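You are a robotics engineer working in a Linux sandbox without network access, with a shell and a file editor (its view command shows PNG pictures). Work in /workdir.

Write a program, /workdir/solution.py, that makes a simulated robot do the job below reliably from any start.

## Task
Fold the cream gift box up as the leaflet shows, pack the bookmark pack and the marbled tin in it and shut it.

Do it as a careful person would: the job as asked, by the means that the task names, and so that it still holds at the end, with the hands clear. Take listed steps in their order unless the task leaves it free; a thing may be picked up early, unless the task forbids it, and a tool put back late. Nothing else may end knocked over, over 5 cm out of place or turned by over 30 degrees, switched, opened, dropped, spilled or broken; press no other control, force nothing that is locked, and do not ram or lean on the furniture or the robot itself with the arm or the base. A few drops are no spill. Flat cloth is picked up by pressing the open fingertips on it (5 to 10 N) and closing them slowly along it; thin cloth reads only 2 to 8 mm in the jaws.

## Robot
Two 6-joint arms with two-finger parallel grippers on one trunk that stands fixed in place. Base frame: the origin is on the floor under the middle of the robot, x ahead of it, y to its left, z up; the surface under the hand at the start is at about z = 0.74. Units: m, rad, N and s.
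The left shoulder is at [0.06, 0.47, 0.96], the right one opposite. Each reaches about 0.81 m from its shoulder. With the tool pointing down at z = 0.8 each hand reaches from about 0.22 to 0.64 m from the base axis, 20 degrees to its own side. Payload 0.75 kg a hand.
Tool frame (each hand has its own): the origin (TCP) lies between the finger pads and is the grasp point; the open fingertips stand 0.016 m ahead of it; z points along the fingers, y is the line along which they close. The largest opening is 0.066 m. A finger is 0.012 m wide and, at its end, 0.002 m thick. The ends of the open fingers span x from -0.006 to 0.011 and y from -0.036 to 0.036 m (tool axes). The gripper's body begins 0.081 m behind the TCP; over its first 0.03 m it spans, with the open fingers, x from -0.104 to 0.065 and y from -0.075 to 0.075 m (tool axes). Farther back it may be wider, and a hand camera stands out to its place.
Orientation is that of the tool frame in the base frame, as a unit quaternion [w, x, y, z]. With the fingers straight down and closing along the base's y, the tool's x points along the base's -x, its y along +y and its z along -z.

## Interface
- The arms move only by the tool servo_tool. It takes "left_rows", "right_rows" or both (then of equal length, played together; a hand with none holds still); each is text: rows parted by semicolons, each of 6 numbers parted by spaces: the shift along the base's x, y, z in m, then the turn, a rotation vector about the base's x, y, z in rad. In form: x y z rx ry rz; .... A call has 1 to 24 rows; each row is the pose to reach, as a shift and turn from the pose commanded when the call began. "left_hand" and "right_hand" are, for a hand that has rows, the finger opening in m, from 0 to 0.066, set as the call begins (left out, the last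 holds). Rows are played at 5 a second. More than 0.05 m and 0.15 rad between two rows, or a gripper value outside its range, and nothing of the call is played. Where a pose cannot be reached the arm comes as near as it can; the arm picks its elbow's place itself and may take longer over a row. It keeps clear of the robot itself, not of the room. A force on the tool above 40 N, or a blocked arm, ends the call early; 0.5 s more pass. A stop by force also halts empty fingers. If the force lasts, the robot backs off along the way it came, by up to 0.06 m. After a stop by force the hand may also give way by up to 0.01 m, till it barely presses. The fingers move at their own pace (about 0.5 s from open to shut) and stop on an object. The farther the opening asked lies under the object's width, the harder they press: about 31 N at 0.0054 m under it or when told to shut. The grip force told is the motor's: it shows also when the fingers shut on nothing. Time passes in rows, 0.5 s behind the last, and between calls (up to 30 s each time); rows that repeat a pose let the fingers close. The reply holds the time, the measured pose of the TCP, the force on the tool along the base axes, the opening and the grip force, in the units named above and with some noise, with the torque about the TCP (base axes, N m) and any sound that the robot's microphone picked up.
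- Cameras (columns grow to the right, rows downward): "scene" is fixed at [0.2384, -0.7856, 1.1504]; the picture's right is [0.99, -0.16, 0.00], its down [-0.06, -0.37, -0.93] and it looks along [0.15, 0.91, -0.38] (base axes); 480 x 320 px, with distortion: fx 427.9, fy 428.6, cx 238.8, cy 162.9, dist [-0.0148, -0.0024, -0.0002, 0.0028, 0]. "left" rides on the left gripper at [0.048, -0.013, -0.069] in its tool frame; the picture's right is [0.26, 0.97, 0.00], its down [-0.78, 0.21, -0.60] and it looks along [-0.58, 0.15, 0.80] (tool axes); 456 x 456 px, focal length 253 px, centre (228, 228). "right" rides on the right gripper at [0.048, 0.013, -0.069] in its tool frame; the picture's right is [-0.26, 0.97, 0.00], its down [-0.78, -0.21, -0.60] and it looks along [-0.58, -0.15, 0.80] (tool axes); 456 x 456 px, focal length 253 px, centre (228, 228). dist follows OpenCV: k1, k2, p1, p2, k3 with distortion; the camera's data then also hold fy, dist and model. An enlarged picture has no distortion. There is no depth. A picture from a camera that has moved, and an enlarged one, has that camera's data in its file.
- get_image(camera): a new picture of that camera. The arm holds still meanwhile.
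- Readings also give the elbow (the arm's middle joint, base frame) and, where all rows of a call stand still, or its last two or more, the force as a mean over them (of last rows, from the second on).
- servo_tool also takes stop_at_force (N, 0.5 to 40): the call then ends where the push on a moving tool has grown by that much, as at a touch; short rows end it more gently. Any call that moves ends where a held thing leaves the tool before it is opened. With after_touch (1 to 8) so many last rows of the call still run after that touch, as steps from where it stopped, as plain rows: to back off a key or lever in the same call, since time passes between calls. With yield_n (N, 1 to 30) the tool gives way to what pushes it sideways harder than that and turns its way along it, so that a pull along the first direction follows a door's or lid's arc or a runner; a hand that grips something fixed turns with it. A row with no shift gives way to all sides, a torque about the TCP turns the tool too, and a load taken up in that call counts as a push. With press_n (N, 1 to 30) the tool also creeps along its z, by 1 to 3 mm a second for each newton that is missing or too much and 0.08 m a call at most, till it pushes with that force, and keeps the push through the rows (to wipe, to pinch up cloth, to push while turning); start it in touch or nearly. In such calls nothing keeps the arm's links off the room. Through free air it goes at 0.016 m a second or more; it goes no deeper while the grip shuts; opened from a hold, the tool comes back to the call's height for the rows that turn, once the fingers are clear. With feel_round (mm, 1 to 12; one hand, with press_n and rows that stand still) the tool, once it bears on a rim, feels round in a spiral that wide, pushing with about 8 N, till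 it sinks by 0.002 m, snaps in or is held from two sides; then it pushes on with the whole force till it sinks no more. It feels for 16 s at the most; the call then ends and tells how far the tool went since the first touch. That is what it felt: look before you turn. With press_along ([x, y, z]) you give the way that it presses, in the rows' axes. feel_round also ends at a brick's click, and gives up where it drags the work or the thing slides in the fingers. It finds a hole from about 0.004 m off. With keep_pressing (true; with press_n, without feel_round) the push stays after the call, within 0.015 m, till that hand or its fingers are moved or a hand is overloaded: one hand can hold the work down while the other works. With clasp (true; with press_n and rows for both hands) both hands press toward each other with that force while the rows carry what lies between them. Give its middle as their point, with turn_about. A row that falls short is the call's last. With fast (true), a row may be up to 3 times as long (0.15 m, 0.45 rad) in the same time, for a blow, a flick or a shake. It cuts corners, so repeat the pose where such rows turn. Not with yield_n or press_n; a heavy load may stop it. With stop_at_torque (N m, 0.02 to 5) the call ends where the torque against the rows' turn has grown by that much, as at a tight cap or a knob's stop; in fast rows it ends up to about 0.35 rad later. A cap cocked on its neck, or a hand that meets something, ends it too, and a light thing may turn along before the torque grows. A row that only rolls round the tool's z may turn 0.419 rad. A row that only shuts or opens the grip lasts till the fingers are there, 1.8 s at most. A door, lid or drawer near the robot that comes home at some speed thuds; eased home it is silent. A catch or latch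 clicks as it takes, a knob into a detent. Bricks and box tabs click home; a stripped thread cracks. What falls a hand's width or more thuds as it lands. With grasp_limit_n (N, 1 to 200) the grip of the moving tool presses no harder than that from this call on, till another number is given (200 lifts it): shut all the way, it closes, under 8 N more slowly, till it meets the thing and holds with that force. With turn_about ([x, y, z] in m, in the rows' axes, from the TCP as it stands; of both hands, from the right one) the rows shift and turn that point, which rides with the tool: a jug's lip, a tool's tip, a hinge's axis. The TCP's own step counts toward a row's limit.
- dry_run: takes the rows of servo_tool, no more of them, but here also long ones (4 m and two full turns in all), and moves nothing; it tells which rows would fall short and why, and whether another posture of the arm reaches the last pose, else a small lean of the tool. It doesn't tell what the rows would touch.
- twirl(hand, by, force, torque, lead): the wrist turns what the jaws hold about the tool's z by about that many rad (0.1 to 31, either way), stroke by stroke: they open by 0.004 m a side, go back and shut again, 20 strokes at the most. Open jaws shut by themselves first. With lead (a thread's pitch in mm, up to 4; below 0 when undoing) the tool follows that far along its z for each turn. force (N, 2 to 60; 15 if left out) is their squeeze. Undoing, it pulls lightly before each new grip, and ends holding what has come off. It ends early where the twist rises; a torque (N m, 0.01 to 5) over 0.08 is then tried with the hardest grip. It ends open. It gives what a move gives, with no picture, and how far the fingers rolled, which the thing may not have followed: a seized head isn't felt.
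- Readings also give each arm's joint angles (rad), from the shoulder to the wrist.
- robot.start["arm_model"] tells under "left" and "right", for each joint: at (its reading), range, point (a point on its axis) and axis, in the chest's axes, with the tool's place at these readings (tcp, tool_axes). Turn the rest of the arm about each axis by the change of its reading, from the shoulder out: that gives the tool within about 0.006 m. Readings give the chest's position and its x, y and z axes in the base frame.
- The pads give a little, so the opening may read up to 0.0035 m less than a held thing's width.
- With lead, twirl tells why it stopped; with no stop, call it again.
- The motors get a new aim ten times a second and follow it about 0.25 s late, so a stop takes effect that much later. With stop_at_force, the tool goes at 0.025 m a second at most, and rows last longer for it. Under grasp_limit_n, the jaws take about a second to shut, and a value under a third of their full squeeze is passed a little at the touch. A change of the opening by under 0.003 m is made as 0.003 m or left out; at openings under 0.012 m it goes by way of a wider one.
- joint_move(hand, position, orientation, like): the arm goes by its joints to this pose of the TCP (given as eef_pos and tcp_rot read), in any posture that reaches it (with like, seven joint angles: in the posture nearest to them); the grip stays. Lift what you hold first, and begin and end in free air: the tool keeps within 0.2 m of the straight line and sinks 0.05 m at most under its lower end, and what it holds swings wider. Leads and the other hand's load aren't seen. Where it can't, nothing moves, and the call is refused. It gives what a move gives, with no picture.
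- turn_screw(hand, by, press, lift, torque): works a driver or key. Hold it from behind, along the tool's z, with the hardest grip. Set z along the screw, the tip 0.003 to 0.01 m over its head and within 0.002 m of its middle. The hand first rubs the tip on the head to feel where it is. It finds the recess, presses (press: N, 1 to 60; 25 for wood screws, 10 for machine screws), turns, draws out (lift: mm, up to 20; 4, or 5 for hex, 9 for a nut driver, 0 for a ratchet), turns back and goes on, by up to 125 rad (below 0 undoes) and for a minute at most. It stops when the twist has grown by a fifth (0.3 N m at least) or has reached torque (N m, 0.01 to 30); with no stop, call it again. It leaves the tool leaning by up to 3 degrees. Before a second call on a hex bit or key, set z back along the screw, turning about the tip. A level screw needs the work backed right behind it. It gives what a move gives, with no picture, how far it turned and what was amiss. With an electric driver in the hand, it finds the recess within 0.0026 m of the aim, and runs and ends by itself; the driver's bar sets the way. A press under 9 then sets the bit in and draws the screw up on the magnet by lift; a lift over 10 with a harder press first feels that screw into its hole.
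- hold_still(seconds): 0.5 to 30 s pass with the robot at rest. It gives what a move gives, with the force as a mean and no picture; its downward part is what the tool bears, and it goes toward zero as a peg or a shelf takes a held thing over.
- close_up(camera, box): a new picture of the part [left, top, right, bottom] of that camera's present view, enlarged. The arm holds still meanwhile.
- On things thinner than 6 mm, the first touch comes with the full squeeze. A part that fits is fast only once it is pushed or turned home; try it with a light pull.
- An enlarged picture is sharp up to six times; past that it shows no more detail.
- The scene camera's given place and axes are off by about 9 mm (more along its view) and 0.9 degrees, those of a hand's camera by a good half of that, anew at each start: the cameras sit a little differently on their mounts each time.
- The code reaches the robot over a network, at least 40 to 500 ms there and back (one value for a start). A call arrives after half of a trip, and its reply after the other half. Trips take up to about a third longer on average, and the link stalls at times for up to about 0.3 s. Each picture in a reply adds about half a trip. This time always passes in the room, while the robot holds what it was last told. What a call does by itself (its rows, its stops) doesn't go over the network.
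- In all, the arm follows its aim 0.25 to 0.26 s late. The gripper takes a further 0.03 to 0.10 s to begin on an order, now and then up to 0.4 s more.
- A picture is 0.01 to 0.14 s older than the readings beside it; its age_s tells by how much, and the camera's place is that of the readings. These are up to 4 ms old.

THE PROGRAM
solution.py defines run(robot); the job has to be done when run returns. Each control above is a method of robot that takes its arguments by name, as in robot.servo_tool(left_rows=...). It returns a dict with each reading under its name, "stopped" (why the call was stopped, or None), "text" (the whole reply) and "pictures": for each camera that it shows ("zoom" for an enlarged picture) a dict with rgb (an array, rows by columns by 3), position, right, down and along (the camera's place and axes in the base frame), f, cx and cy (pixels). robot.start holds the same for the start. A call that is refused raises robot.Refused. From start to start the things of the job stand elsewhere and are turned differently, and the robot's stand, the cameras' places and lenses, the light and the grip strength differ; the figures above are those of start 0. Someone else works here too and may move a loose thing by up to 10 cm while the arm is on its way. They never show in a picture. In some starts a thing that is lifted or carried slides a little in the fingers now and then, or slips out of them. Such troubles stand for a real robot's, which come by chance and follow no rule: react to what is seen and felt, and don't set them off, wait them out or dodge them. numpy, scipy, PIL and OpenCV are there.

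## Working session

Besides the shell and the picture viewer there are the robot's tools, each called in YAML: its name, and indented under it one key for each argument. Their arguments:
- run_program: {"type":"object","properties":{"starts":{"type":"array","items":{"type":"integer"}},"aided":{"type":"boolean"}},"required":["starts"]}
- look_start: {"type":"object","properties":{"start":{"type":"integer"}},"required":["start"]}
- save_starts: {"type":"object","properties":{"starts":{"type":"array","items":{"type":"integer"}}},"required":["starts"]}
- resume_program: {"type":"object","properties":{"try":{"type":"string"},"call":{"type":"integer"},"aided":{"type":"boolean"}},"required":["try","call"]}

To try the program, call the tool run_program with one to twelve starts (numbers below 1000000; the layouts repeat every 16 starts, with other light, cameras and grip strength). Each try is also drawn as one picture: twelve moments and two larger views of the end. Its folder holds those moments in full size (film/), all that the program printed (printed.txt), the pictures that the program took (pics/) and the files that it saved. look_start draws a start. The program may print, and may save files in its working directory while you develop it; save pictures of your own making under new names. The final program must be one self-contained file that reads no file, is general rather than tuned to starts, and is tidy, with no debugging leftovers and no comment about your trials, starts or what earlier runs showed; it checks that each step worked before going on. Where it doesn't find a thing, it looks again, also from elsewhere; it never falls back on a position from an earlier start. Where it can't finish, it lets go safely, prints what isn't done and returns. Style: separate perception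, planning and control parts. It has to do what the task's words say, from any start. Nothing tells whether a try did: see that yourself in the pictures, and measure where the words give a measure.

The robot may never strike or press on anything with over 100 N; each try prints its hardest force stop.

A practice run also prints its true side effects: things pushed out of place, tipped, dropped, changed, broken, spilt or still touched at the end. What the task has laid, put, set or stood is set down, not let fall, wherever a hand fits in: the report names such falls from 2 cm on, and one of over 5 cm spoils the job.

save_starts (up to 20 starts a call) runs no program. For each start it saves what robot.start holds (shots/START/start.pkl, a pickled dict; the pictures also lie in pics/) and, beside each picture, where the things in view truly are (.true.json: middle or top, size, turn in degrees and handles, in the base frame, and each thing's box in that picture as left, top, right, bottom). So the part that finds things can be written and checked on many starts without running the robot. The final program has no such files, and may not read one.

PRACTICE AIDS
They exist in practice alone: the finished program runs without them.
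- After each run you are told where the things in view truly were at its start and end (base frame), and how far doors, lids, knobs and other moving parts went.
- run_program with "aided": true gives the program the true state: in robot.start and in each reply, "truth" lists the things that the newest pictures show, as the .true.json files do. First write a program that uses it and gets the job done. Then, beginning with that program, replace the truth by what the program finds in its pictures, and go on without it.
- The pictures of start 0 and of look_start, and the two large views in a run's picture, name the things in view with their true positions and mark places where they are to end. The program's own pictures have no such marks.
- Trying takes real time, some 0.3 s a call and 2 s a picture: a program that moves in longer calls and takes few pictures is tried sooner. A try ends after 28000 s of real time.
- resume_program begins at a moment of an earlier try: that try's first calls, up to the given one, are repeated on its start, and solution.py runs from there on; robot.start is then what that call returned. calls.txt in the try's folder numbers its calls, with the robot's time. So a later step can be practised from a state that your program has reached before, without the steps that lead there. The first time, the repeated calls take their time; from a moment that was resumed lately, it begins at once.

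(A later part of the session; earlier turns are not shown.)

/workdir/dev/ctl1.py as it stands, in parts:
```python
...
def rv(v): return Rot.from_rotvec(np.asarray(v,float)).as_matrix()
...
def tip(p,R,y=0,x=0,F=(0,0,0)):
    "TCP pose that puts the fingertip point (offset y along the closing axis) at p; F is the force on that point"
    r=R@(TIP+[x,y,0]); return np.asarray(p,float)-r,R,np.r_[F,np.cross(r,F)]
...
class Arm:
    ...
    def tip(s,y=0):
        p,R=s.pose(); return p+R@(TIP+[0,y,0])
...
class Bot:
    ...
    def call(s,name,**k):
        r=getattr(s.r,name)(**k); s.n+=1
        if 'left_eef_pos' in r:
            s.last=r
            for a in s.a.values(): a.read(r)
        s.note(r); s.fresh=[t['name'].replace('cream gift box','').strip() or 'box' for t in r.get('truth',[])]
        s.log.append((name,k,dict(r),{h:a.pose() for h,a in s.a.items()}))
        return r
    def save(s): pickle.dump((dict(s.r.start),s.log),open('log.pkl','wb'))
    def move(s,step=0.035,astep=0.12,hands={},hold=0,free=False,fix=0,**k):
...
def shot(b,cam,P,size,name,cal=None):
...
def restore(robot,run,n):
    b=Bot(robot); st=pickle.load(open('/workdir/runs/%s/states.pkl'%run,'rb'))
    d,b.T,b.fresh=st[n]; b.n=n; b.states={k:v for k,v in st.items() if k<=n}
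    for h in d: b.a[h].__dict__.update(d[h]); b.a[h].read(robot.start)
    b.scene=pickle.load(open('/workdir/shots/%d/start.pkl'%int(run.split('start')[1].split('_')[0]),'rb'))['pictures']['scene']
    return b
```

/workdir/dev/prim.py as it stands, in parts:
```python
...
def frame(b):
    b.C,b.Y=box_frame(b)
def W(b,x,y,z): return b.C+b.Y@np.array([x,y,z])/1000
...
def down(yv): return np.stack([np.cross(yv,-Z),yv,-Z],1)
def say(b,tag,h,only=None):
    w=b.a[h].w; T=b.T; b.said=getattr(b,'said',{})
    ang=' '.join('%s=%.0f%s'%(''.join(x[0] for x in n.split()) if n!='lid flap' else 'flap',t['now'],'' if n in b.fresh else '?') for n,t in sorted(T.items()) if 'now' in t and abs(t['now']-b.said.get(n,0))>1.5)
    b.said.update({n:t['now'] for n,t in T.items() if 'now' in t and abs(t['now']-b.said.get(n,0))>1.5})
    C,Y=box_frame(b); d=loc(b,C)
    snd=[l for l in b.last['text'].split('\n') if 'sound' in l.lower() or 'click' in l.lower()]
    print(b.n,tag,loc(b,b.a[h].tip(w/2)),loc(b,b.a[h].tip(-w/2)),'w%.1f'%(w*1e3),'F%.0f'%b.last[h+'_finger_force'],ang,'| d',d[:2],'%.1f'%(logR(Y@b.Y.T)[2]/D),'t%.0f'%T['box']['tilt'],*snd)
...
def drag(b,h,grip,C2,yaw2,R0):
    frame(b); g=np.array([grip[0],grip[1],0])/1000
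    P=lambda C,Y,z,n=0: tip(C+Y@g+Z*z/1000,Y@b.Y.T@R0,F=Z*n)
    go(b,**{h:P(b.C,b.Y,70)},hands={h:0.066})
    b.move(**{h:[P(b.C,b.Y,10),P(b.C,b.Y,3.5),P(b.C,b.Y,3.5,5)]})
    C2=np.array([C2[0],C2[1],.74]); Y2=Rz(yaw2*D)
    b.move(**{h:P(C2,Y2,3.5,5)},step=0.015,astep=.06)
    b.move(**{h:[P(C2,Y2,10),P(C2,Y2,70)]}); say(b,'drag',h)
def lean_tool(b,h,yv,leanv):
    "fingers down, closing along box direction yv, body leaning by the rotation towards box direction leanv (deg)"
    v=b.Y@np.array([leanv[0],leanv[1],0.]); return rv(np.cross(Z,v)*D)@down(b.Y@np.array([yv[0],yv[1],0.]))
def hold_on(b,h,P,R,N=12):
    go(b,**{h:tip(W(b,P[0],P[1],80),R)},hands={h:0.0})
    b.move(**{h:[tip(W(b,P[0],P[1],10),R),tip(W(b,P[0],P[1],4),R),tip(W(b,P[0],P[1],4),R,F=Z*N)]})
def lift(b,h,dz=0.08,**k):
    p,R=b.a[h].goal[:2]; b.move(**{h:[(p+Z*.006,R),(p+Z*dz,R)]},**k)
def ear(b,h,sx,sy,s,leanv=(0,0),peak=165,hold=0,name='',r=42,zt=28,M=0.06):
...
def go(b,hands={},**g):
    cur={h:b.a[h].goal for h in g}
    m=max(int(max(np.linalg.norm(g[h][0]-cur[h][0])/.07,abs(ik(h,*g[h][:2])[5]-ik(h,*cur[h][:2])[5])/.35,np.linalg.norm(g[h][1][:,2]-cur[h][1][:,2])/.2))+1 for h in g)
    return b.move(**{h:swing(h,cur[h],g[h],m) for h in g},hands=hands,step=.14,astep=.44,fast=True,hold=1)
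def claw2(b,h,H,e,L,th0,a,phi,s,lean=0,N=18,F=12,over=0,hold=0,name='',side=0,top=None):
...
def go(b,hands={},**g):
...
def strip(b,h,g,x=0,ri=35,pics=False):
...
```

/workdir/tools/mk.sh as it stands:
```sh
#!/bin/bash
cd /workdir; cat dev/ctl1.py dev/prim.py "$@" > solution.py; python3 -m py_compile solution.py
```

View /workdir/tmp/m.png

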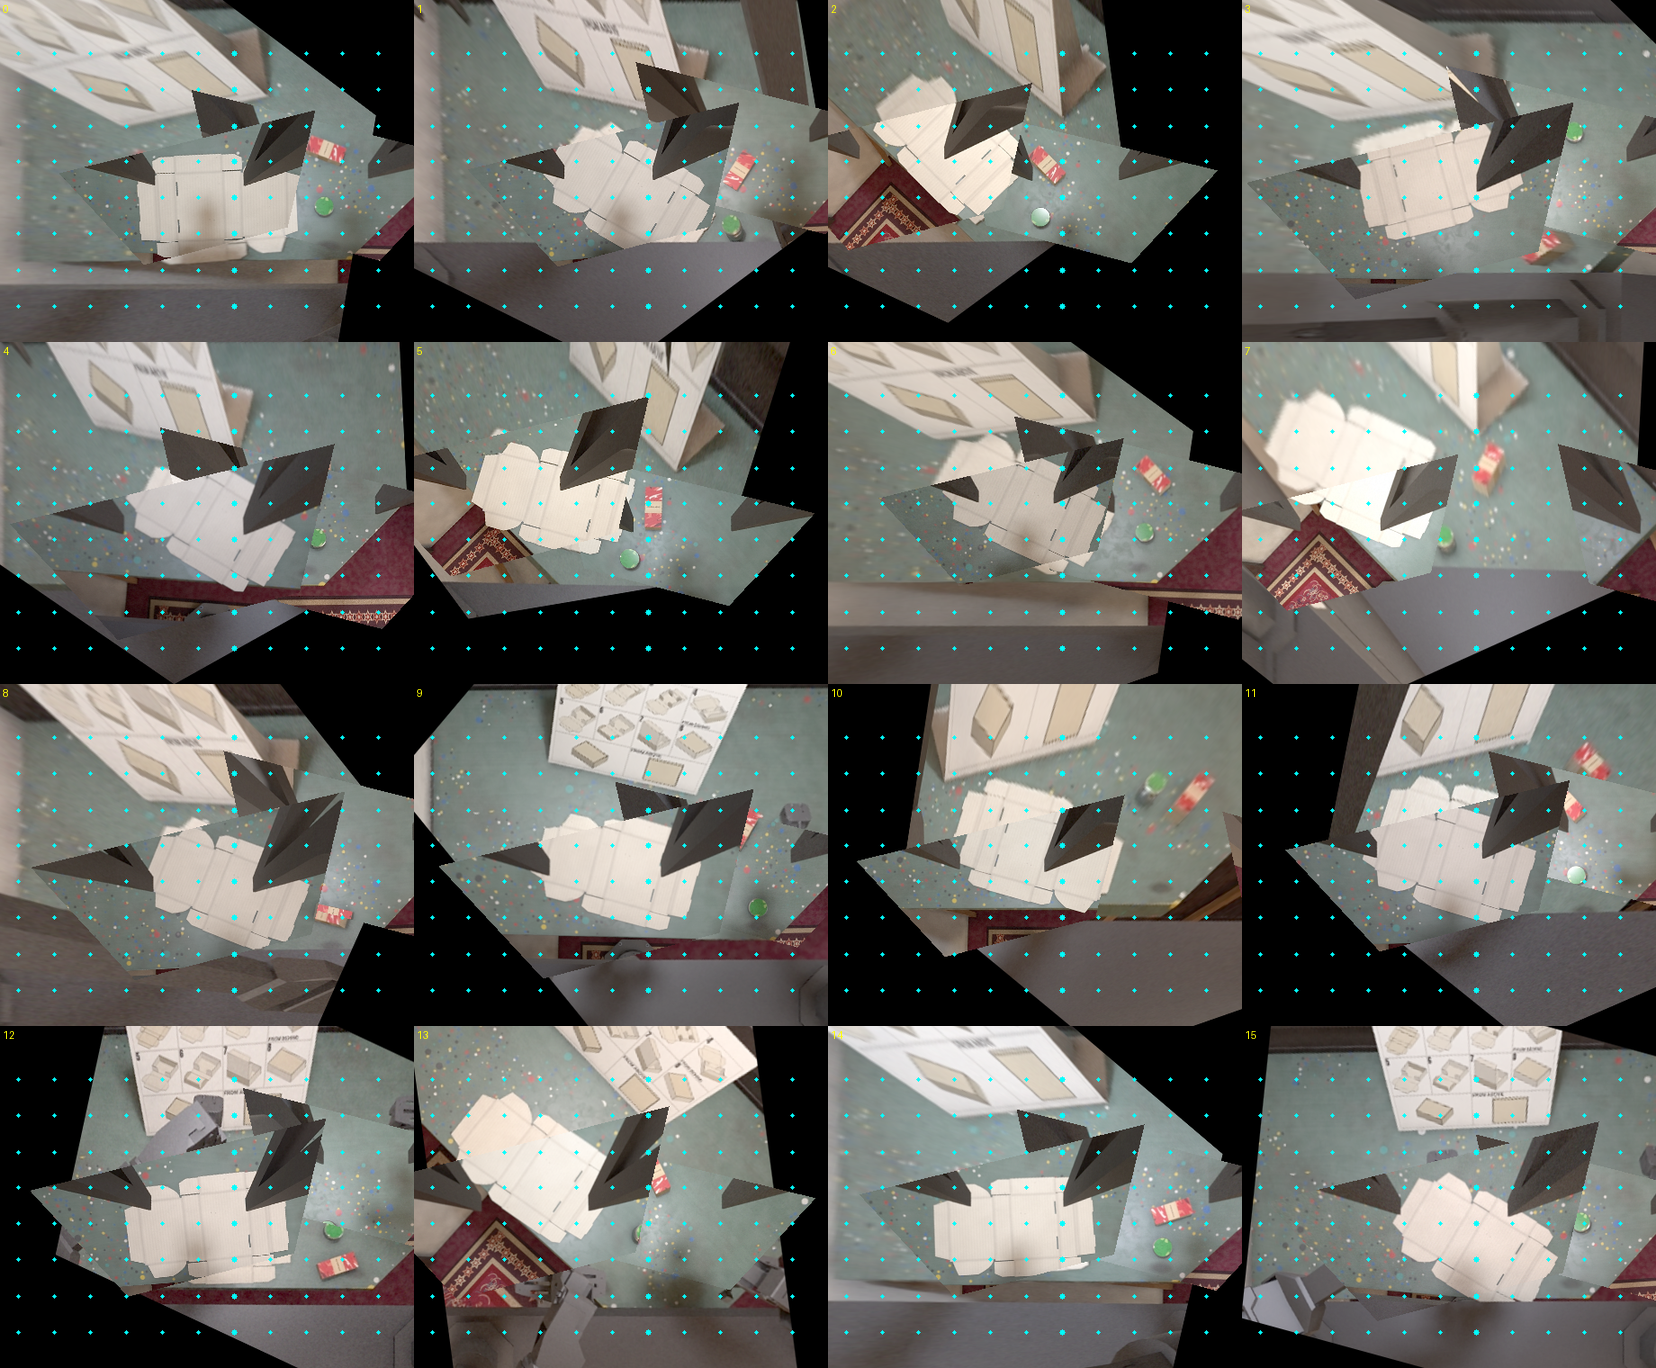

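```bash
cd /workdir; for r in runs/02[3-9]* runs/03[0-5]*; do echo "== $r"; sed -n '/^def run/,$p' $r/solution.py | tail -n +2| cut -c1-220; done | head -190
```

```text
== runs/023_start12
    b=restore(robot,'022_start12',69); b.call('get_image',camera='scene')
    try:
        frame(b)
        hold_on(b,'right',(30,-105),lean_tool(b,'right',(-1,0),(0,-35)))
        ear(b,'left',-1,1,-1,hold=5,name='lbe')
        ear(b,'left',1,1,-1,(0,15),hold=5,name='rbe')
        lift(b,'right'); frame(b)
        b.move(right=tip(W(b,0,-200,130),lean_tool(b,'right',(-1,0),(0,-10))),left=tip(W(b,0,180,100),lean_tool(b,'left',(1,0),(0,20))),free=True)
        hold_on(b,'left',(0,140),lean_tool(b,'left',(1,0),(0,25)))
        ear(b,'right',-1,-1,1,hold=1,name='lfe')
        ear(b,'right',1,-1,1,(-8,-20),hold=1,name='rfe')
    finally: b.save()
== runs/024_start12
    b=restore(robot,'023_start12',87); b.call('get_image',camera='scene'); b.a['right'].anchor()
    try:
        lift(b,'right'); frame(b)
        b.move(right=tip(W(b,0,-200,130),lean_tool(b,'right',(-1,0),(0,-10))),left=tip(W(b,0,180,100),lean_tool(b,'left',(1,0),(0,20))),free=True)
        drag(b,'left',(0,140),(0.385,0.0),0,lean_tool(b,'left',(1,0),(0,15))); frame(b)
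        hold_on(b,'left',(0,150),lean_tool(b,'left',(1,0),(0,30)),8)
        ear(b,'right',-1,-1,1,hold=1,name='lfe')
        ear(b,'right',1,-1,1,(-8,-20),hold=1,name='rfe')
        lift(b,'left'); park(b,'right')
        drag(b,'left',(0,140),(0.39,0.17),0,lean_tool(b,'left',(1,0),(0,15)))
        for st in range(4):
            th=b.T['wall top']['now']+b.T['inner wall']['now']; a=min(61-47.3*np.cos(th*D),24); last=th>25
            claw(b,'left',(0,-117),(0,-1),47.3,th,a,42,12,0,-1,N=20,squeeze=(22,46) if last else None,hold=4 if last else 0,name='inner')
            if last: break
    finally: b.save()
== runs/025_start12
    b=restore(robot,'023_start12',87); b.call('get_image',camera='scene'); b.a['right'].anchor()
    try:
        lift(b,'right'); frame(b)
        go(b,right=tip(W(b,0,-200,130),lean_tool(b,'right',(-1,0),(0,-10))),left=tip(W(b,0,180,100),lean_tool(b,'left',(1,0),(0,20))))
        drag(b,'left',(0,140),(0.385,0.0),0,lean_tool(b,'left',(1,0),(0,15))); frame(b)
        hold_on(b,'left',(0,90),lean_tool(b,'left',(1,0),(0,35)),10)
        ear(b,'right',-1,-1,1,hold=1,name='lfe',peak=155)
        ear(b,'right',1,-1,1,(-8,-20),hold=1,name='rfe',peak=155)
        lift(b,'left'); park(b,'right')
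        shot(b,'scene',W(b,0,-20,30),0.13,'ears')
        drag(b,'left',(0,140),(0.39,0.17),0,lean_tool(b,'left',(1,0),(0,15)))
        for st in range(4):
            th=b.T['wall top']['now']+b.T['inner wall']['now']; a=min(61-47.3*np.cos(th*D),24); last=th>25
            claw(b,'left',(0,-117),(0,-1),47.3,th,a,42,12,0,-1,N=20,squeeze=(22,46) if last else None,hold=4 if last else 0,name='inner')
            if last: break
        lift(b,'left',.03)
        drag(b,'left',(0,140),(0.385,0.03),0,lean_tool(b,'left',(1,0),(0,15))); frame(b)
        hold_on(b,'left',(-45,-10),lean_tool(b,'left',(1,0),(0,38)),14); say(b,'hold','left')
        shot(b,'scene',W(b,0,-50,30),0.13,'hold')
        scoop(b,'right')
    finally: b.save()
== runs/026_start12
    b=restore(robot,'025_start12',143); b.call('get_image',camera='scene')
    try:
        claw2(b,'left',(0,-113.7),(0,-1),50.6,b.T['wall top']['now'],24,46,-1,over=22,hold=4,name='h2')
        for i in range(2):
            th=b.T['front wall']['now']
            claw2(b,'left',(0,-66.6),(0,-1),48.5,th,min(61-48.5*np.cos(th*D),24),32,-1,name='h1',side=10,top=60)
            if b.T['front wall']['now']>14: break
        shot(b,'scene',W(b,0,-50,30),0.13,'h1')
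        drag(b,'left',(0,140),(0.385,0.01),0,lean_tool(b,'left',(1,0),(0,15))); frame(b)
        hold_on(b,'left',(-45,5),lean_tool(b,'left',(1,0),(0,38)),12); say(b,'hold','left')
        scoop2(b,'right')
    finally: b.save()
== runs/027_start12
    b=restore(robot,'026_start12',161); b.call('get_image',camera='scene')
    try:
        frame(b)
        hold_on(b,'left',(0,18),lean_tool(b,'left',(1,0),(0,38)),12); say(b,'hold','left')
        scoop2(b,'right')
    finally: b.save()
== runs/028_start12
    b=restore(robot,'027_start12',171); b.call('get_image',camera='scene'); h='right'; x=0
    try:
        frame(b); ew=b.Y@np.array([0,1.,0]); k=b.Y@np.array([1.,0,0])
        R=lambda t: rv(k*t*D)@down(ew)
        O=lambda y,z,t,w,F=(0,0): tip(W(b,x,y,z),R(t),-w/2000,F=b.Y@np.array([0,F[0],F[1]]))
        b.move(**{h:[O(-68,36,30,42,(-4,2)),O(-68,25,20,42,(-2,6))]},step=.008,astep=.08); say(b,' over',h)
        p,Rl=b.a['left'].goal[:2]
        b.move(left=[(p+Z*.006,Rl),(p+Z*.05+ew*.05,Rl),(p+Z*.08+ew*.1,Rl)]); say(b,' free',h)
        b.move(**{h:[O(-68,24,0,34,(0,6))]},step=.006,astep=.08,hands={h:0.034}); say(b,' down',h)
        shot(b,'scene',W(b,0,-50,40),0.11,'down')
        b.move(**{h:[O(-68,14,0,10,(0,3))]},hands={h:0.0},hold=5,step=.004); say(b,' pinch',h); print(b.last['text'][:300])
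        b.move(**{h:[O(-68,14,0,10)]*2+[O(-68,80,0,10)]},hands={h:0.04}); say(b,' open',h)
        shot(b,'scene',W(b,0,-50,40),0.11,'pinch')
    finally: b.save()
== runs/029_start12
    b=restore(robot,'027_start12',176); b.call('get_image',camera='scene'); h='right'; x=0
    try:
        frame(b); ew=b.Y@np.array([0,1.,0]); k=b.Y@np.array([1.,0,0])
        R=lambda t: rv(k*t*D)@down(ew)
        O=lambda y,z,t,w,F=(0,0): tip(W(b,x,y,z),R(t),-w/2000,F=b.Y@np.array([0,F[0],F[1]]))
        p,Rl=b.a['left'].goal[:2]
        b.move(left=[(p+Z*.006,Rl),(p+Z*.05+ew*.05,Rl),(p+Z*.08+ew*.1,Rl)]); say(b,' free',h)
        b.move(**{h:[O(-75,24,0,24,(0,3))]},step=.006,astep=.08,hands={h:0.024}); say(b,' down',h)
        b.move(**{h:[O(-68,14,0,10,(0,3))]},hands={h:0.0},hold=5,step=.004); say(b,' pinch',h); print([l for l in b.last['text'].split('\n') if not l.startswith(('left','right','chest','time'))][:3])
        b.move(**{h:[O(-68,14,0,10)]*2+[O(-68,80,0,10)]},hands={h:0.04}); say(b,' open',h)
        shot(b,'scene',W(b,0,-50,40),0.11,'pinch')
    finally: b.save()
== runs/030_start12
    b=restore(robot,'029_start12',181); b.call('get_image',camera='scene')
    try:
        frame(b); go(b,right=tip(W(b,0,-150,110),lean_tool(b,'right',(0,1),(0,-30))))
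        hold_on(b,'left',(0,25),lean_tool(b,'left',(1,0),(0,45)),12); say(b,'hold','left')
        scoop3(b,'right','left',pics=True)
    finally: b.save()
== runs/031_start12
    b=restore(robot,'029_start12',181); b.call('get_image',camera='scene')
    try:
        frame(b); go(b,right=tip(W(b,0,-150,110),lean_tool(b,'right',(0,1),(0,-30))))
        hold_on(b,'left',(0,25),lean_tool(b,'left',(1,0),(0,45)),12); say(b,'hold','left')
        scoop3(b,'right','left',pics=True)
    finally: b.save()
    print(b.errs)
== runs/032_start12
    b=restore(robot,'031_start12',192); b.call('get_image',camera='scene'); h='right'; x=0
    try:
        frame(b); ew=b.Y@np.array([0,1.,0]); k=b.Y@np.array([1.,0,0])
        R=lambda t: rv(k*t*D)@down(ew)
        O=lambda y,z,t,w,F=(0,0): tip(W(b,x,y,z),R(t),-w/2000,F=b.Y@np.array([0,F[0],F[1]]))
        snd=lambda: print([l for l in b.last['text'].split('\n') if not l.startswith(('left','right','chest','time','stops'))][:3])
        b.move(**{h:[O(-70,15,0,36),O(-70,7,0,36)]},hands={h:0.036},step=.005,grasp_limit_n=200); say(b,' low',h)
        b.move(**{h:O(-68,7,0,20)},hands={h:0.0},hold=5); say(b,' pinch',h); snd()
        hold_on(b,'left',(0,95),lean_tool(b,'left',(1,0),(0,35)),12); say(b,'hold','left')
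        for t in (6,12,18):
            b.move(**{h:O(-68,7,t,20,(0,-4))},hold=1,astep=.06); say(b,' roll',h); snd()
        b.move(**{h:O(-68,7,0,12)},hold=3,astep=.1); say(b,' back',h); snd()
        b.move(**{h:[O(-68,10,0,10)]*2+[O(-68,80,0,10)]},hands={h:0.04}); say(b,' open',h)
        shot(b,'scene',W(b,0,-50,40),0.11,'pinch')
    finally: b.save()
== runs/033_start12
    b=restore(robot,'032_start12',202); b.call('get_image',camera='scene'); h='right'; x=0
    try:
        frame(b)
        snd=lambda: print([l for l in b.last['text'].split('\n') if not l.startswith(('left','right','chest','time','stops'))][:3])
        lift(b,'left',.1)
        R=lean_tool(b,h,(1,0),(0,-15))
        go(b,right=tip(W(b,0,-61,70),R),hands={h:0.0})
        b.move(right=[tip(W(b,0,-61,55),R),tip(W(b,0,-61,51),R,F=Z*12)],hold=3,step=.005); say(b,'seat',h); snd()
        b.move(right=[tip(W(b,0,-61,50),R,F=Z*20)],hold=3,step=.005); say(b,'seat',h); snd()
        lift(b,h); say(b,'up',h); park(b,h)
        drag(b,'left',(0,160),(0.39,0.06),0,lean_tool(b,'left',(1,0),(0,15)))
        for nm,H,e,s,ln in (('left lid wing',(-87,175),(-1,0),1,0),('right lid wing',(87,175),(1,0),-1,0),('lid flap',(0,236.5),(0,1),1,0)):
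            for st in range(4):
                th=b.T[nm]['now']; a=min(61-39*np.cos(th*D),32 if th>25 else 24); last=th>25
                claw2(b,'left',H,e,39,th,a,46 if last else 42,None,N=12,lean=ln,over=22 if last else 0,hold=4 if last else 0,name=nm)
                if last: break
    finally: b.save()
    print(b.errs)
== runs/034_start12
    b=restore(robot,'033_start12',257); b.call('get_image',camera='scene'); h='right'; x=0
    try:
        lift(b,'left',.03)
        drag(b,'left',(0,150),(0.39,0.03),0,lean_tool(b,'left',(1,0),(0,15))); frame(b)
        for nm,H,e in (('right lid wing',(87,175),(1,0)),):
            for st in range(3):
                th=b.T[nm]['now']; a=min(60-39*np.cos(th*D),32 if th>25 else 24); last=th>25
                claw2(b,'left',H,e,39,th,a,46 if last else 42,None,N=12,over=22 if last else 0,hold=4 if last else 0,name=nm)
                if last: break
        frame(b); ew=b.Y@np.array([0,1.,0]); k=b.Y@np.array([1.,0,0])
        R=lambda t: rv(k*t*D)@down(ew)
        O=lambda y,z,t,w,F=(0,0): tip(W(b,x,y,z),R(t),-w/2000,F=b.Y@np.array([0,F[0],F[1]]))
        go(b,right=O(-78,60,0,50),hands={h:0.05})
        b.move(right=O(-78,7,0,50),free=True); say(b,' low',h)
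        b.move(**{h:O(-68,7,0,14)},hands={h:0.0},hold=5,grasp_limit_n=200); say(b,' pinch',h)
        hold_on(b,'left',(0,95),lean_tool(b,'left',(1,0),(0,35)),12); say(b,'hold','left')
        for t in (8,-4,8,-4):
            b.move(**{h:O(-68,7,t,12,(0,-4))},hold=1,astep=.06); say(b,' roll',h)
        b.move(**{h:O(-68,7,0,12)},hold=3,astep=.1); say(b,' back',h)
        b.move(**{h:[O(-68,10,0,10)]*2+[O(-68,80,0,10)]},hands={h:0.04}); say(b,' open',h)
    finally: b.save()
    print(b.errs)
== runs/035_start12
    b=restore(robot,'033_start12',257); b.call('get_image',camera='scene'); h='right'; x=0
    try:
        lift(b,'left',.03); frame(b)
        drag(b,'left',(0,150),(0.39,0.03),0,lean_tool(b,'left',(1,0),(0,15))); frame(b)
        for nm,H,e in (('right lid wing',(87,175),(1,0)),):
            for st in range(3):
                th=b.T[nm]['now']; a=min(60-39*np.cos(th*D),32 if th>25 else 24); last=th>25
                claw2(b,'left',H,e,39,th,a,46 if last else 42,None,N=12,over=22 if last else 0,hold=4 if last else 0,name=nm)
                if last: break
        frame(b); ew=b.Y@np.array([0,1.,0]); k=b.Y@np.array([1.,0,0])
        R=lambda t: rv(k*t*D)@down(ew)
        O=lambda y,z,t,w,F=(0,0): tip(W(b,x,y,z),R(t),-w/2000,F=b.Y@np.array([0,F[0],F[1]]))
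        go(b,right=O(-78,60,0,50),hands={h:0.05})
        b.move(right=O(-78,7,0,50),free=True); say(b,' low',h)
        b.move(**{h:O(-68,7,0,14)},hands={h:0.0},hold=5,grasp_limit_n=200); say(b,' pinch',h)
        hold_on(b,'left',(0,95),lean_tool(b,'left',(1,0),(0,35)),12); say(b,'hold','left')
        for t in (8,-4,8,-4):
```

```bash
cd /workdir; cat > dev/e14.py <<'E'
def run(robot):
    b=restore(robot,'036_start12',61); b.call('get_image',camera='scene')
    try:
        frame(b); lift(b,'left',.03)
        drag(b,'left',(0,140),(0.40,0.02),0,lean_tool(b,'left',(1,0),(0,15))); frame(b)
        go(b,left=tip(W(b,0,160,110),lean_tool(b,'left',(1,0),(0,15))))
        hold_on(b,'right',(20,-105),lean_tool(b,'right',(-1,0),(0,-35)),10)
        ear(b,'left',-1,1,-1,peak=155,hold=1,name='lbe')
        ear(b,'left',1,1,-1,(0,15),peak=155,hold=1,name='rbe')
        lift(b,'right'); frame(b)
        go(b,right=tip(W(b,0,-200,130),lean_tool(b,'right',(-1,0),(0,-10))),left=tip(W(b,0,180,100),lean_tool(b,'left',(1,0),(0,20))))
        hold_on(b,'left',(0,90),lean_tool(b,'left',(1,0),(0,35)),10)
        ear(b,'right',-1,-1,1,name='lfe',peak=135)
        ear(b,'right',1,-1,1,(-8,-20),name='rfe',peak=135)
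        lift(b,'left',.1)
        for st in range(3):
            th=b.T['wall top']['now']+b.T['inner wall']['now']; a=min(60-47.3*np.cos(th*D),24)
            claw2(b,'right',(0,-117),(0,-1),47.3,th,a,42 if th>4 else 32,None,N=13,name='inner')
            if b.T['wall top']['now']+b.T['inner wall']['now']>12: break
        frame(b); go(b,right=tip(W(b,0,-200,100),lean_tool(b,'right',(0,1),(0,-30))))
        hold_on(b,'left',(0,25),lean_tool(b,'left',(1,0),(0,45)),12); say(b,'hold','left')
        strip(b,'right','left',pics=True)
    finally: b.save()
E
tools/mk.sh dev/e14.py
```

```text
(no output)
```

resume_program:
  try: "036_start12"
  call: 61
  aided: true

```text
start 12: the program ran to its end; ended at 235 s after 88 calls; force stops 5, the hardest at 51 N; side effects: keepsake inner is still touched; picture: runs/037_start12/film.png
truly, at the start (base frame, m): cream gift box middle [0.387, 0.029, 0.741], turned 2.0 degrees; bookmark pack middle [0.295, -0.261, 0.749], turned -161.0 degrees; cream gift box inside top [0.387, 0.031, 0.743], turned 2.0 degrees; marbled tin middle [0.39, -0.251, 0.75], turned 44.0 degrees; cream gift box back wall middle [0.384, 0.119, 0.741], turned to -0.0 degrees (shut 90.0, open 0.0); cream gift box left back ear middle [0.269, 0.115, 0.741], turned to 0.0 degrees (shut 90.0, open 0.0); cream gift box left side middle [0.272, 0.026, 0.741], turned to 0.0 degrees (shut 90.0, open 0.0); cream gift box lid middle [0.382, 0.204, 0.741], turned to -0.0 degrees (shut 90.0, open 0.0); cream gift box left lid wing middle [0.277, 0.204, 0.741], turned to 0.0 degrees (shut 90.0, open 0.0); cream gift box front wall middle [0.389, -0.061, 0.741], turned to -0.0 degrees (shut 90.0, open 0.0); cream gift box right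 back ear middle [0.499, 0.122, 0.741], turned to 0.0 degrees (shut 90.0, open 0.0); cream gift box left front ear middle [0.274, -0.067, 0.741], turned to -0.0 degrees (shut 90.0, open 0.0); cream gift box right side middle [0.502, 0.032, 0.741], turned to 0.0 degrees (shut 90.0, open 0.0); cream gift box inner wall middle [0.391, -0.115, 0.741], turned to 0.0 degrees (shut 90.0, open 0.0); cream gift box wall top middle [0.39, -0.088, 0.741], turned to -0.0 degrees (shut 90.0, open 0.0); cream gift box right lid wing middle [0.486, 0.21, 0.741], turned to 0.0 degrees (shut 90.0, open 0.0)
truly, at the end (base frame, m): cream gift box middle [0.396, 0.09, 0.742], turned -3.0 degrees; bookmark pack middle [0.295, -0.261, 0.749], turned -161.0 degrees; cream gift box inside top [0.396, 0.092, 0.743], turned -3.0 degrees; marbled tin middle [0.39, -0.251, 0.75], turned 44.0 degrees; cream gift box inner wall middle [0.39, -0.031, 0.776], turned to 38.0 degrees (shut 90.0, open 0.0); cream gift box wall top middle [0.39, -0.026, 0.751], turned to 36.0 degrees (shut 90.0, open 0.0); cream gift box front wall middle [0.391, 0.0, 0.745], turned to 8.4 degrees (shut 90.0, open 0.0); cream gift box right back ear middle [0.476, 0.153, 0.774], turned to 80.9 degrees (shut 90.0, open 0.0); cream gift box back wall middle [0.401, 0.18, 0.742], turned to -0.5 degrees (shut 90.0, open 0.0); cream gift box right front ear middle [0.469, 0.009, 0.773], turned to 61.2 degrees (shut 90.0, open 0.0); cream gift box left front ear middle [0.321, 0.019, 0.771], turned to 67.7 degrees (shut 90.0, open 0.0); cream gift box left back ear middle [0.328, 0.159, 0.772], turned to 84.6 degrees (shut 90.0, open 0.0); cream gift box right side middle [0.497, 0.085, 0.764], turned to 67.5 degrees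 (shut 90.0, open 0.0); cream gift box left side middle [0.299, 0.095, 0.765], turned to 74.9 degrees (shut 90.0, open 0.0); cream gift box lid middle [0.405, 0.265, 0.742], turned to -0.0 degrees (shut 90.0, open 0.0); cream gift box right lid wing middle [0.51, 0.262, 0.742], turned to 0.4 degrees (shut 90.0, open 0.0)
truly, parts that move: cream gift box back wall turns from 90 (shut) to 0 (open) degrees: -0 at the start, -0.5 to 1.8 on the way, -0.5 at the end; cream gift box left back ear turns from 90 (shut) to 0 (open) degrees: 0 at the start, -16.7 to 157 on the way, 84.6 at the end; cream gift box left side turns from 90 (shut) to 0 (open) degrees: 0 at the start, 0 to 142.2 on the way, 74.9 at the end; cream gift box lid turns from 90 (shut) to 0 (open) degrees: -0 at the start, -0.2 to 1 on the way, -0 at the end; cream gift box left lid wing turns from 90 (shut) to 0 (open) degrees: 0 at the start, 0 to 0.5 on the way, 0.5 at the end; cream gift box front wall turns from 90 (shut) to 0 (open) degrees: -0 at the start, -0.3 to 28.6 on the way, 8.4 at the end; cream gift box right back ear turns from 90 (shut) to 0 (open) degrees: 0 at the start, -3.9 to 152.4 on the way, 80.9 at the end; cream gift box left front ear turns from 90 (shut) to 0 (open) degrees: -0 at the start, -16.7 to 136.7 on the way, 67.7 at the end
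ached as far as the arm can: row 1 (row 1: joint 2 at its end (1 is at the shoulder); short by 0.012 m and 0.07 rad)']
122   open [   0.  -111.8    3.4] [   0.3 -164.9   35.3] w62.0 F0 iw=-1 wt=7 | d [0.8 1.9] -0.2 t0
126 inner close [  -9.8 -103.     3.1] [  -8.4 -159.5    3.7] w56.6 F10  | d [-1.1  4.2] -0.1 t0
STOP None ['right hand out of reach, approached as far as the arm can: row 4 (row 4: joint 2 at its end (1 is at the shoulder); short by 0.003 m and 0.087 rad)']
127   roll [  -9.7 -109.7    4. ] [  -8.9 -152.2   27.9] w48.8 F9 iw=11 wt=25 | d [-1.1  4.2] -0.1 t0
STOP None ['right hand out of reach, approached as far as the arm can: row 1 (row 1: joint 2 at its end (1 is at the shoulder); short by 0.011 m and 0.087 rad)']
128   open [  -9.1 -108.5    3.4] [  -8.2 -162.    34.6] w62.0 F0 iw=-1 wt=8 | d [-0.6  5.1] -0.1 t0
133 hold [-1.1 23.2  6.3] [-1.1 23.2  6.3] w0.0 F20  | d [-10.1 -12. ] -1.0 t0
STOP stopped in row 4 (right hand): the force on the tool passed its limit at 49 N (the readings are from after the stop); the commanded pose is now the measured one []
136 pass1 [ -15.4 -167.5   23.5] [ -16.5 -189.5    2.1] w30.8 F0  | d [ 0.1 -0.1] -0.0 t0
138  back [   0.2 -105.1  135. ] [   0.5 -127.7  112.9] w31.6 F0  | d [ 0.5 -0.3] -0.0 t0
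STOP stopped in row 5 (right hand): the force on the tool passed its limit at 46 N (the readings are from after the stop); the commanded pose is now the measured one []
STOP stopped in row 2 (right hand): the force on the tool passed its limit at 51 N (the readings are from after the stop); the commanded pose is now the measured one []
STOP stopped in row 4 (right hand): the force on the tool passed its limit at 48 N (the readings are from after the stop); the commanded pose is now the measured one []
141  up [   0.3 -143.3   33.8] [  -0.4 -178.     1.7] w47.2 F0  | d [0. 0.] 0.0 t0
143  over [  2.2 -38.6  27.4] [  2.1 -81.2  13.2] w44.9 F0 fw=29 iw=4 ls=75 wt=16 | d [ 3.3 38.1] -1.4 t0
145  free [  1.8 -37.6  27.8] [  1.9 -80.3  13.8] w44.9 F0 bw=2 fw=19 iw=2 wt=12 | d [ 0.8 53.7] -0.7 t3
146  e35 [ -0.5 -35.6  22.3] [ -0.6 -73.8  22.9] w38.2 F1 fw=23 iw=5 wt=17 | d [-1.  69.9] -0.8 t1
STOP stopped in row 3 (right hand): the held thing left the tool; the commanded pose is now the measured one []
147  e62 [  1.3 -41.8  17. ] [  1.5 -67.9  17. ] w26.1 F4 bw=-0 fw=13 iw=14 wt=27 | d [-2.2 72.4] 0.4 t0
148  pinch [ -1.1 -56.8  16.7] [ -1.1 -59.9  16.6] w3.1 F11 fw=8 iw=38 wt=36 | d [-3.6 59.7] 0.1 t0
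[]
calls 149
```

```bash
cd /workdir; head -32 runs/037_start12/printed.txt | cut -c1-200
```

```text
68 drag [28.2 90.  69.7] [-37.6  92.5  69.8] w65.9 F0 lbe=-2 lfe=-2 ls=81 rs=79 | d [  0.2 -38.1] -0.4 t0
77 lbe fork [-102.2  107.    26.5] [-90.9 106.9  26.4] w11.3 F0  | d [0.2 0.2] -0.1 t0
78   turned [-76.7  25.   27.7] [-80.2  23.4  27.7] w3.9 F2 lbe=156 ls=84 wt=2 | d [-0.4  1.2] 0.4 t0
81   open [-53.3  76.2  72.6] [-54.2  51.6  72.4] w24.6 F0 lbe=86 ls=80 | d [-0.3  1.3] 0.4 t0
85 rbe fork [103.1 105.2  25.7] [ 91.8 105.2  25.8] w11.3 F1  | d [0.2 0. ] 0.0 t0
86   turned [73.7 26.9 26. ] [77.2 25.2 25.9] w3.9 F2 rbe=152 rs=82 | d [0.2 0. ] 0.0 t0
89   open [54.9 76.3 69. ] [55.6 51.3 68.7] w25.0 F0 rbe=82 rs=73 | d [0.3 0.1] -0.0 t0
99 lfe fork [ -91.  -105.1   28.3] [ -95.7 -105.1   28.3] w4.7 F0 ls=87 | d [-0.6 -0.8] -0.4 t0
100   turned [-68.  -29.4  30.1] [-64.6 -32.7  30.1] w4.7 F0 lfe=137 ls=82 | d [-0.6 -0.8] -0.4 t0
102   open [-54.2 -50.9  74.5] [-53.3 -75.5  74.5] w24.6 F0 lfe=69 ls=79 | d [-0.6 -0.8] -0.4 t0
106 rfe fork [  93.4 -106.1   23.5] [ 104.7 -106.1   23.4] w11.3 F3  | d [ 0.1 -0. ] 0.0 t0
107   turned [ 44.3 -39.3  23.8] [ 41.  -42.7  23.7] w4.7 F7 rfe=122 rs=86 | d [-5.8 -4. ] -3.3 t0
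109   open [ 56.7 -49.6  72. ] [ 55.9 -74.2  72.1] w24.6 F0 rfe=62 rs=69 | d [-5.8 -4. ] -3.3 t0
114 inner close [  -0.5 -106.9    3. ] [  -1.  -165.3    0.5] w58.5 F10  | d [ 0.  -1.4] -0.1 t0
115   roll [  -0.8 -115.6    4.2] [  -0.7 -155.8   30.4] w48.0 F9 iw=13 wt=25 | d [ 0.  -1.3] -0.1 t0
116   open [   0.7 -105.5   57.3] [   0.6 -169.5   57.5] w64.0 F0 iw=-1 wt=6 | d [3.  7.9] -0.2 t0
120 inner close [  -1.1 -105.3    3. ] [  -1.5 -164.6    3. ] w59.3 F10  | d [-0.2 -1.2] -0.2 t0
STOP None ['right hand out of reach, approached as far as the arm can: row 4 (row 4: joint 2 at its end (1 is at the shoulder); short by 0.004 m and 0.07 rad)']
121   roll [  -1.5 -114.8    4.3] [  -1.4 -156.4   29. ] w48.4 F9 iw=12 wt=26 | d [-0.2 -1. ] -0.2 t0
STOP None ['right hand out of reach, approached as far as the arm can: row 1 (row 1: joint 2 at its end (1 is at the shoulder); short by 0.012 m and 0.07 rad)']
122   open [   0.  -111.8    3.4] [   0.3 -164.9   35.3] w62.0 F0 iw=-1 wt=7 | d [0.8 1.9] -0.2 t0
126 inner close [  -9.8 -103.     3.1] [  -8.4 -159.5    3.7] w56.6 F10  | d [-1.1  4.2] -0.1 t0
STOP None ['right hand out of reach, approached as far as the arm can: row 4 (row 4: joint 2 at its end (1 is at the shoulder); short by 0.003 m and 0.087 rad)']
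127   roll [  -9.7 -109.7    4. ] [  -8.9 -152.2   27.9] w48.8 F9 iw=11 wt=25 | d [-1.1  4.2] -0.1 t0
STOP None ['right hand out of reach, approached as far as the arm can: row 1 (row 1: joint 2 at its end (1 is at the shoulder); short by 0.011 m and 0.087 rad)']
128   open [  -9.1 -108.5    3.4] [  -8.2 -162.    34.6] w62.0 F0 iw=-1 wt=8 | d [-0.6  5.1] -0.1 t0
133 hold [-1.1 23.2  6.3] [-1.1 23.2  6.3] w0.0 F20  | d [-10.1 -12. ] -1.0 t0
STOP stopped in row 4 (right hand): the force on the tool passed its limit at 49 N (the readings are from after the stop); the commanded pose is now the measured one []
136 pass1 [ -15.4 -167.5   23.5] [ -16.5 -189.5    2.1] w30.8 F0  | d [ 0.1 -0.1] -0.0 t0
138  back [   0.2 -105.1  135. ] [   0.5 -127.7  112.9] w31.6 F0  | d [ 0.5 -0.3] -0.0 t0
STOP stopped in row 5 (right hand): the force on the tool passed its limit at 46 N (the readings are from after the stop); the commanded pose is now the measured one []
STOP stopped in row 2 (right hand): the force on the tool passed its limit at 51 N (the readings are from after the stop); the commanded pose is now the measured one []
```

```bash
cd /workdir; cat >> dev/prim.py <<'E'
def hold2(b,h,P,lean,s,N=10):
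    R=lean_tool(b,h,(s,0),(0,lean))
    go(b,**{h:tip(W(b,P[0],P[1],70),R)},hands={h:0.06})
    b.move(**{h:[tip(W(b,P[0],P[1],10),R),tip(W(b,P[0],P[1],5),R),tip(W(b,P[0],P[1],5),R,F=Z*N)]})
def ear2(b,h,sx,sy,s,leanv=(0,0),peak=165,hold=0,name='',r=42,zt=28,M=0.06):
    frame(b); al=b.T['right side' if sx>0 else 'left side']['now']*D
    lv=np.array([leanv[0],leanv[1],0.])
    def P(th,z=zt,out=0,m=0):
        th*=D; d=np.array([-sx*np.sin(th),sy*np.cos(th),0]); n=np.array([-sx*np.cos(th),-sy*np.sin(th),0])
        R=lean_tool(b,h,s*n,d*(d@lv))
        p=np.array([sx*(91.5+out),sy*63.2,z])+d*r
        return tip(W(b,*p),R,F=-b.Y@n*m/(r/1000))
    o=zt/np.tan(al); rest=.56*(peak-12)+2
    go(b,**{h:P(0,75,o+2)},hands={h:0.03})
    b.move(**{h:P(0,zt,o+2)},free=True)
    b.move(**{h:P(0,zt,o*.5)},hands={h:0.004},hold=2,grasp_limit_n=25); say(b,name+' fork',h)
    ths=np.linspace(0,peak,20)[1:]
    b.move(**{h:[P(t,zt-2*np.sin(t*D),o*.5*max(0,1-t/40),M) for t in ths]},astep=.149); say(b,'  turned',h)
    if hold: b.call('hold_still',seconds=hold)
    b.move(**{h:[P(t,zt-2,0,M*(t-rest)/(peak-rest)) for t in np.linspace(peak,rest,10)[1:]]},astep=.149); say(b,'  back',h)
    b.move(**{h:[P(rest,zt,o*.5)]*2+[P(rest,75,o)]},hands={h:0.025}); say(b,'  open',h)
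def strip2(b,h,g,x=0,ri=35,t=40,pics=False):
    frame(b); ew=b.Y@np.array([0,1.,0]); k=b.Y@np.array([1.,0,0])
    R=lambda t: rv(k*t*D)@down(ew)
    def pt(h1,h2,h3,r,off=1.4):
        d=lambda a: np.array([-np.cos(a*D),np.sin(a*D)]); a=h1+h2+h3
        return np.array([-66.6,1.4])+47.1*d(h1)+6.7*d(h1+h2)+r*d(a)+off*d(a-90),d(a+90)
    def at(p,t,w,side,f=0,n=(0,0)): return tip(W(b,x,*p),R(t),side*w/2000,F=-b.Y@np.array([0,n[0],n[1]])*f)
    a2=b.T['wall top']['now']; a3=b.T['inner wall']['now']
    fl=np.array([-np.sin((t-20)*D),np.cos((t-20)*D)]); nf=np.array([fl[1],-fl[0]])
    def push(h1):
        m=min(1,h1/60); h2,h3=a2+20*m,a3+16*m
        if h1+h2+h3<110-t: return pt(h1,h2,h3,44)[0]-fl*12-nf*3
        return pt(h1,h2,h3,32,3.4)[0]
    p=push(0); p[1]=max(p[1],3); w=min(20,(p[1]-3)/np.sin(t*D))
    go(b,**{h:at(p+[-18,35],t,w,1)},hands={h:w/1000})
    b.move(**{h:[at(p+[-12,0],t,w,1),at(p,t,w,1)]+[at(push(a),t,w,1,2,nf) for a in (4,8,12,16,20)]},step=.012,grasp_limit_n=200); say(b,'lift',h)
    if pics: shot(b,'scene',W(b,0,-70,40),0.12,'lift')
    w=46
    b.move(**{h:[at(push(a),t,w,1,2+a/45,(1,0)) for a in np.linspace(28,90,9)]},hands={h:w/1000},step=.016); say(b,' up',h)
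    if pics: shot(b,'scene',W(b,0,-50,40),0.11,'up')
    path=[]
    for f in np.linspace(0,1,7)[1:]:
        p,n=pt(90,a2+20+(70-a2-20)*f,a3+16+(30-a3-16)*f,32+3*f,3.4-1.4*f); path.append(at(p,t-20*f,w,1,6,n+[.7*f,0]))
    b.move(**{h:path},step=.012); say(b,' over',h)
    if pics: shot(b,'scene',W(b,0,-50,40),0.11,'over')
    q,Rl=b.a[g].goal[:2]
    b.move(**{g:[(q+Z*.006,Rl),(q+Z*.06+ew*.03,Rl),(q+Z*.08+ew*.09,Rl)]}); say(b,' free',h)
    for e in (35,62):
        p,n=pt(90,68+e/6,22+e*5/6,ri); w=p[0]+68.5; b.move(**{h:at(p,0,w,1,7*np.cos(e*D)+2,(0,-1))},hands={h:w/1000},step=.008,astep=.1,hold=1); say(b,' e%d'%e,h)
    b.move(**{h:at((-58.5,14),0,9.5,1,2,(0,-1))},hands={h:0.0},hold=5,step=.005); say(b,' pinch',h)
    print([l for l in b.last['text'].split('\n') if not l.startswith(('left','right','chest','time','stops'))][:3])
    if pics: shot(b,'scene',W(b,0,-50,40),0.11,'pinch')
    b.move(**{h:[at((-58.5,14),0,9.5,1)]*2+[at((-58.5,80),0,9.5,1)]},hands={h:0.04}); say(b,' open',h)
E
cat > dev/e14.py <<'E'
def run(robot):
    b=restore(robot,'036_start12',61); b.call('get_image',camera='scene')
    try:
        frame(b); lift(b,'left',.03)
        drag(b,'left',(0,140),(0.40,0.16),0,lean_tool(b,'left',(1,0),(0,15))); frame(b)
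        for st in range(3):
            th=b.T['wall top']['now']+b.T['inner wall']['now']; a=min(61-47.3*np.cos(th*D),24)
            claw2(b,'left',(0,-117),(0,-1),47.3,th,a,42 if th>4 else 32,None,N=13,F=15,name='inner')
            if b.T['wall top']['now']+b.T['inner wall']['now']>22: break
        lift(b,'left',.03)
        drag(b,'left',(0,140),(0.39,0.01),0,lean_tool(b,'left',(1,0),(0,15))); frame(b)
        go(b,left=tip(W(b,0,160,110),lean_tool(b,'left',(1,0),(0,15))))
        hold2(b,'right',(0,-90),-35,-1)
        ear2(b,'left',-1,1,-1,peak=155,name='lbe')
        ear2(b,'left',1,1,-1,(0,15),peak=155,name='rbe')
        lift(b,'right'); frame(b)
        go(b,right=tip(W(b,0,-200,130),lean_tool(b,'right',(-1,0),(0,-10))),left=tip(W(b,0,180,100),lean_tool(b,'left',(1,0),(0,20))))
        hold2(b,'left',(0,100),35,1)
        ear2(b,'right',-1,-1,1,name='lfe',peak=135)
        ear2(b,'right',1,-1,1,(-8,-20),name='rfe',peak=135)
        lift(b,'left',.05); go(b,right=tip(W(b,0,-200,100),lean_tool(b,'right',(0,1),(0,-30))))
        drag(b,'left',(0,140),(0.39,0.06),0,lean_tool(b,'left',(1,0),(0,15))); frame(b)
        hold2(b,'left',(0,5),38,1,12); say(b,'hold','left')
        strip2(b,'right','left',pics=True)
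    finally: b.save()
E
tools/mk.sh dev/e14.py
```

```text
(no output)
```

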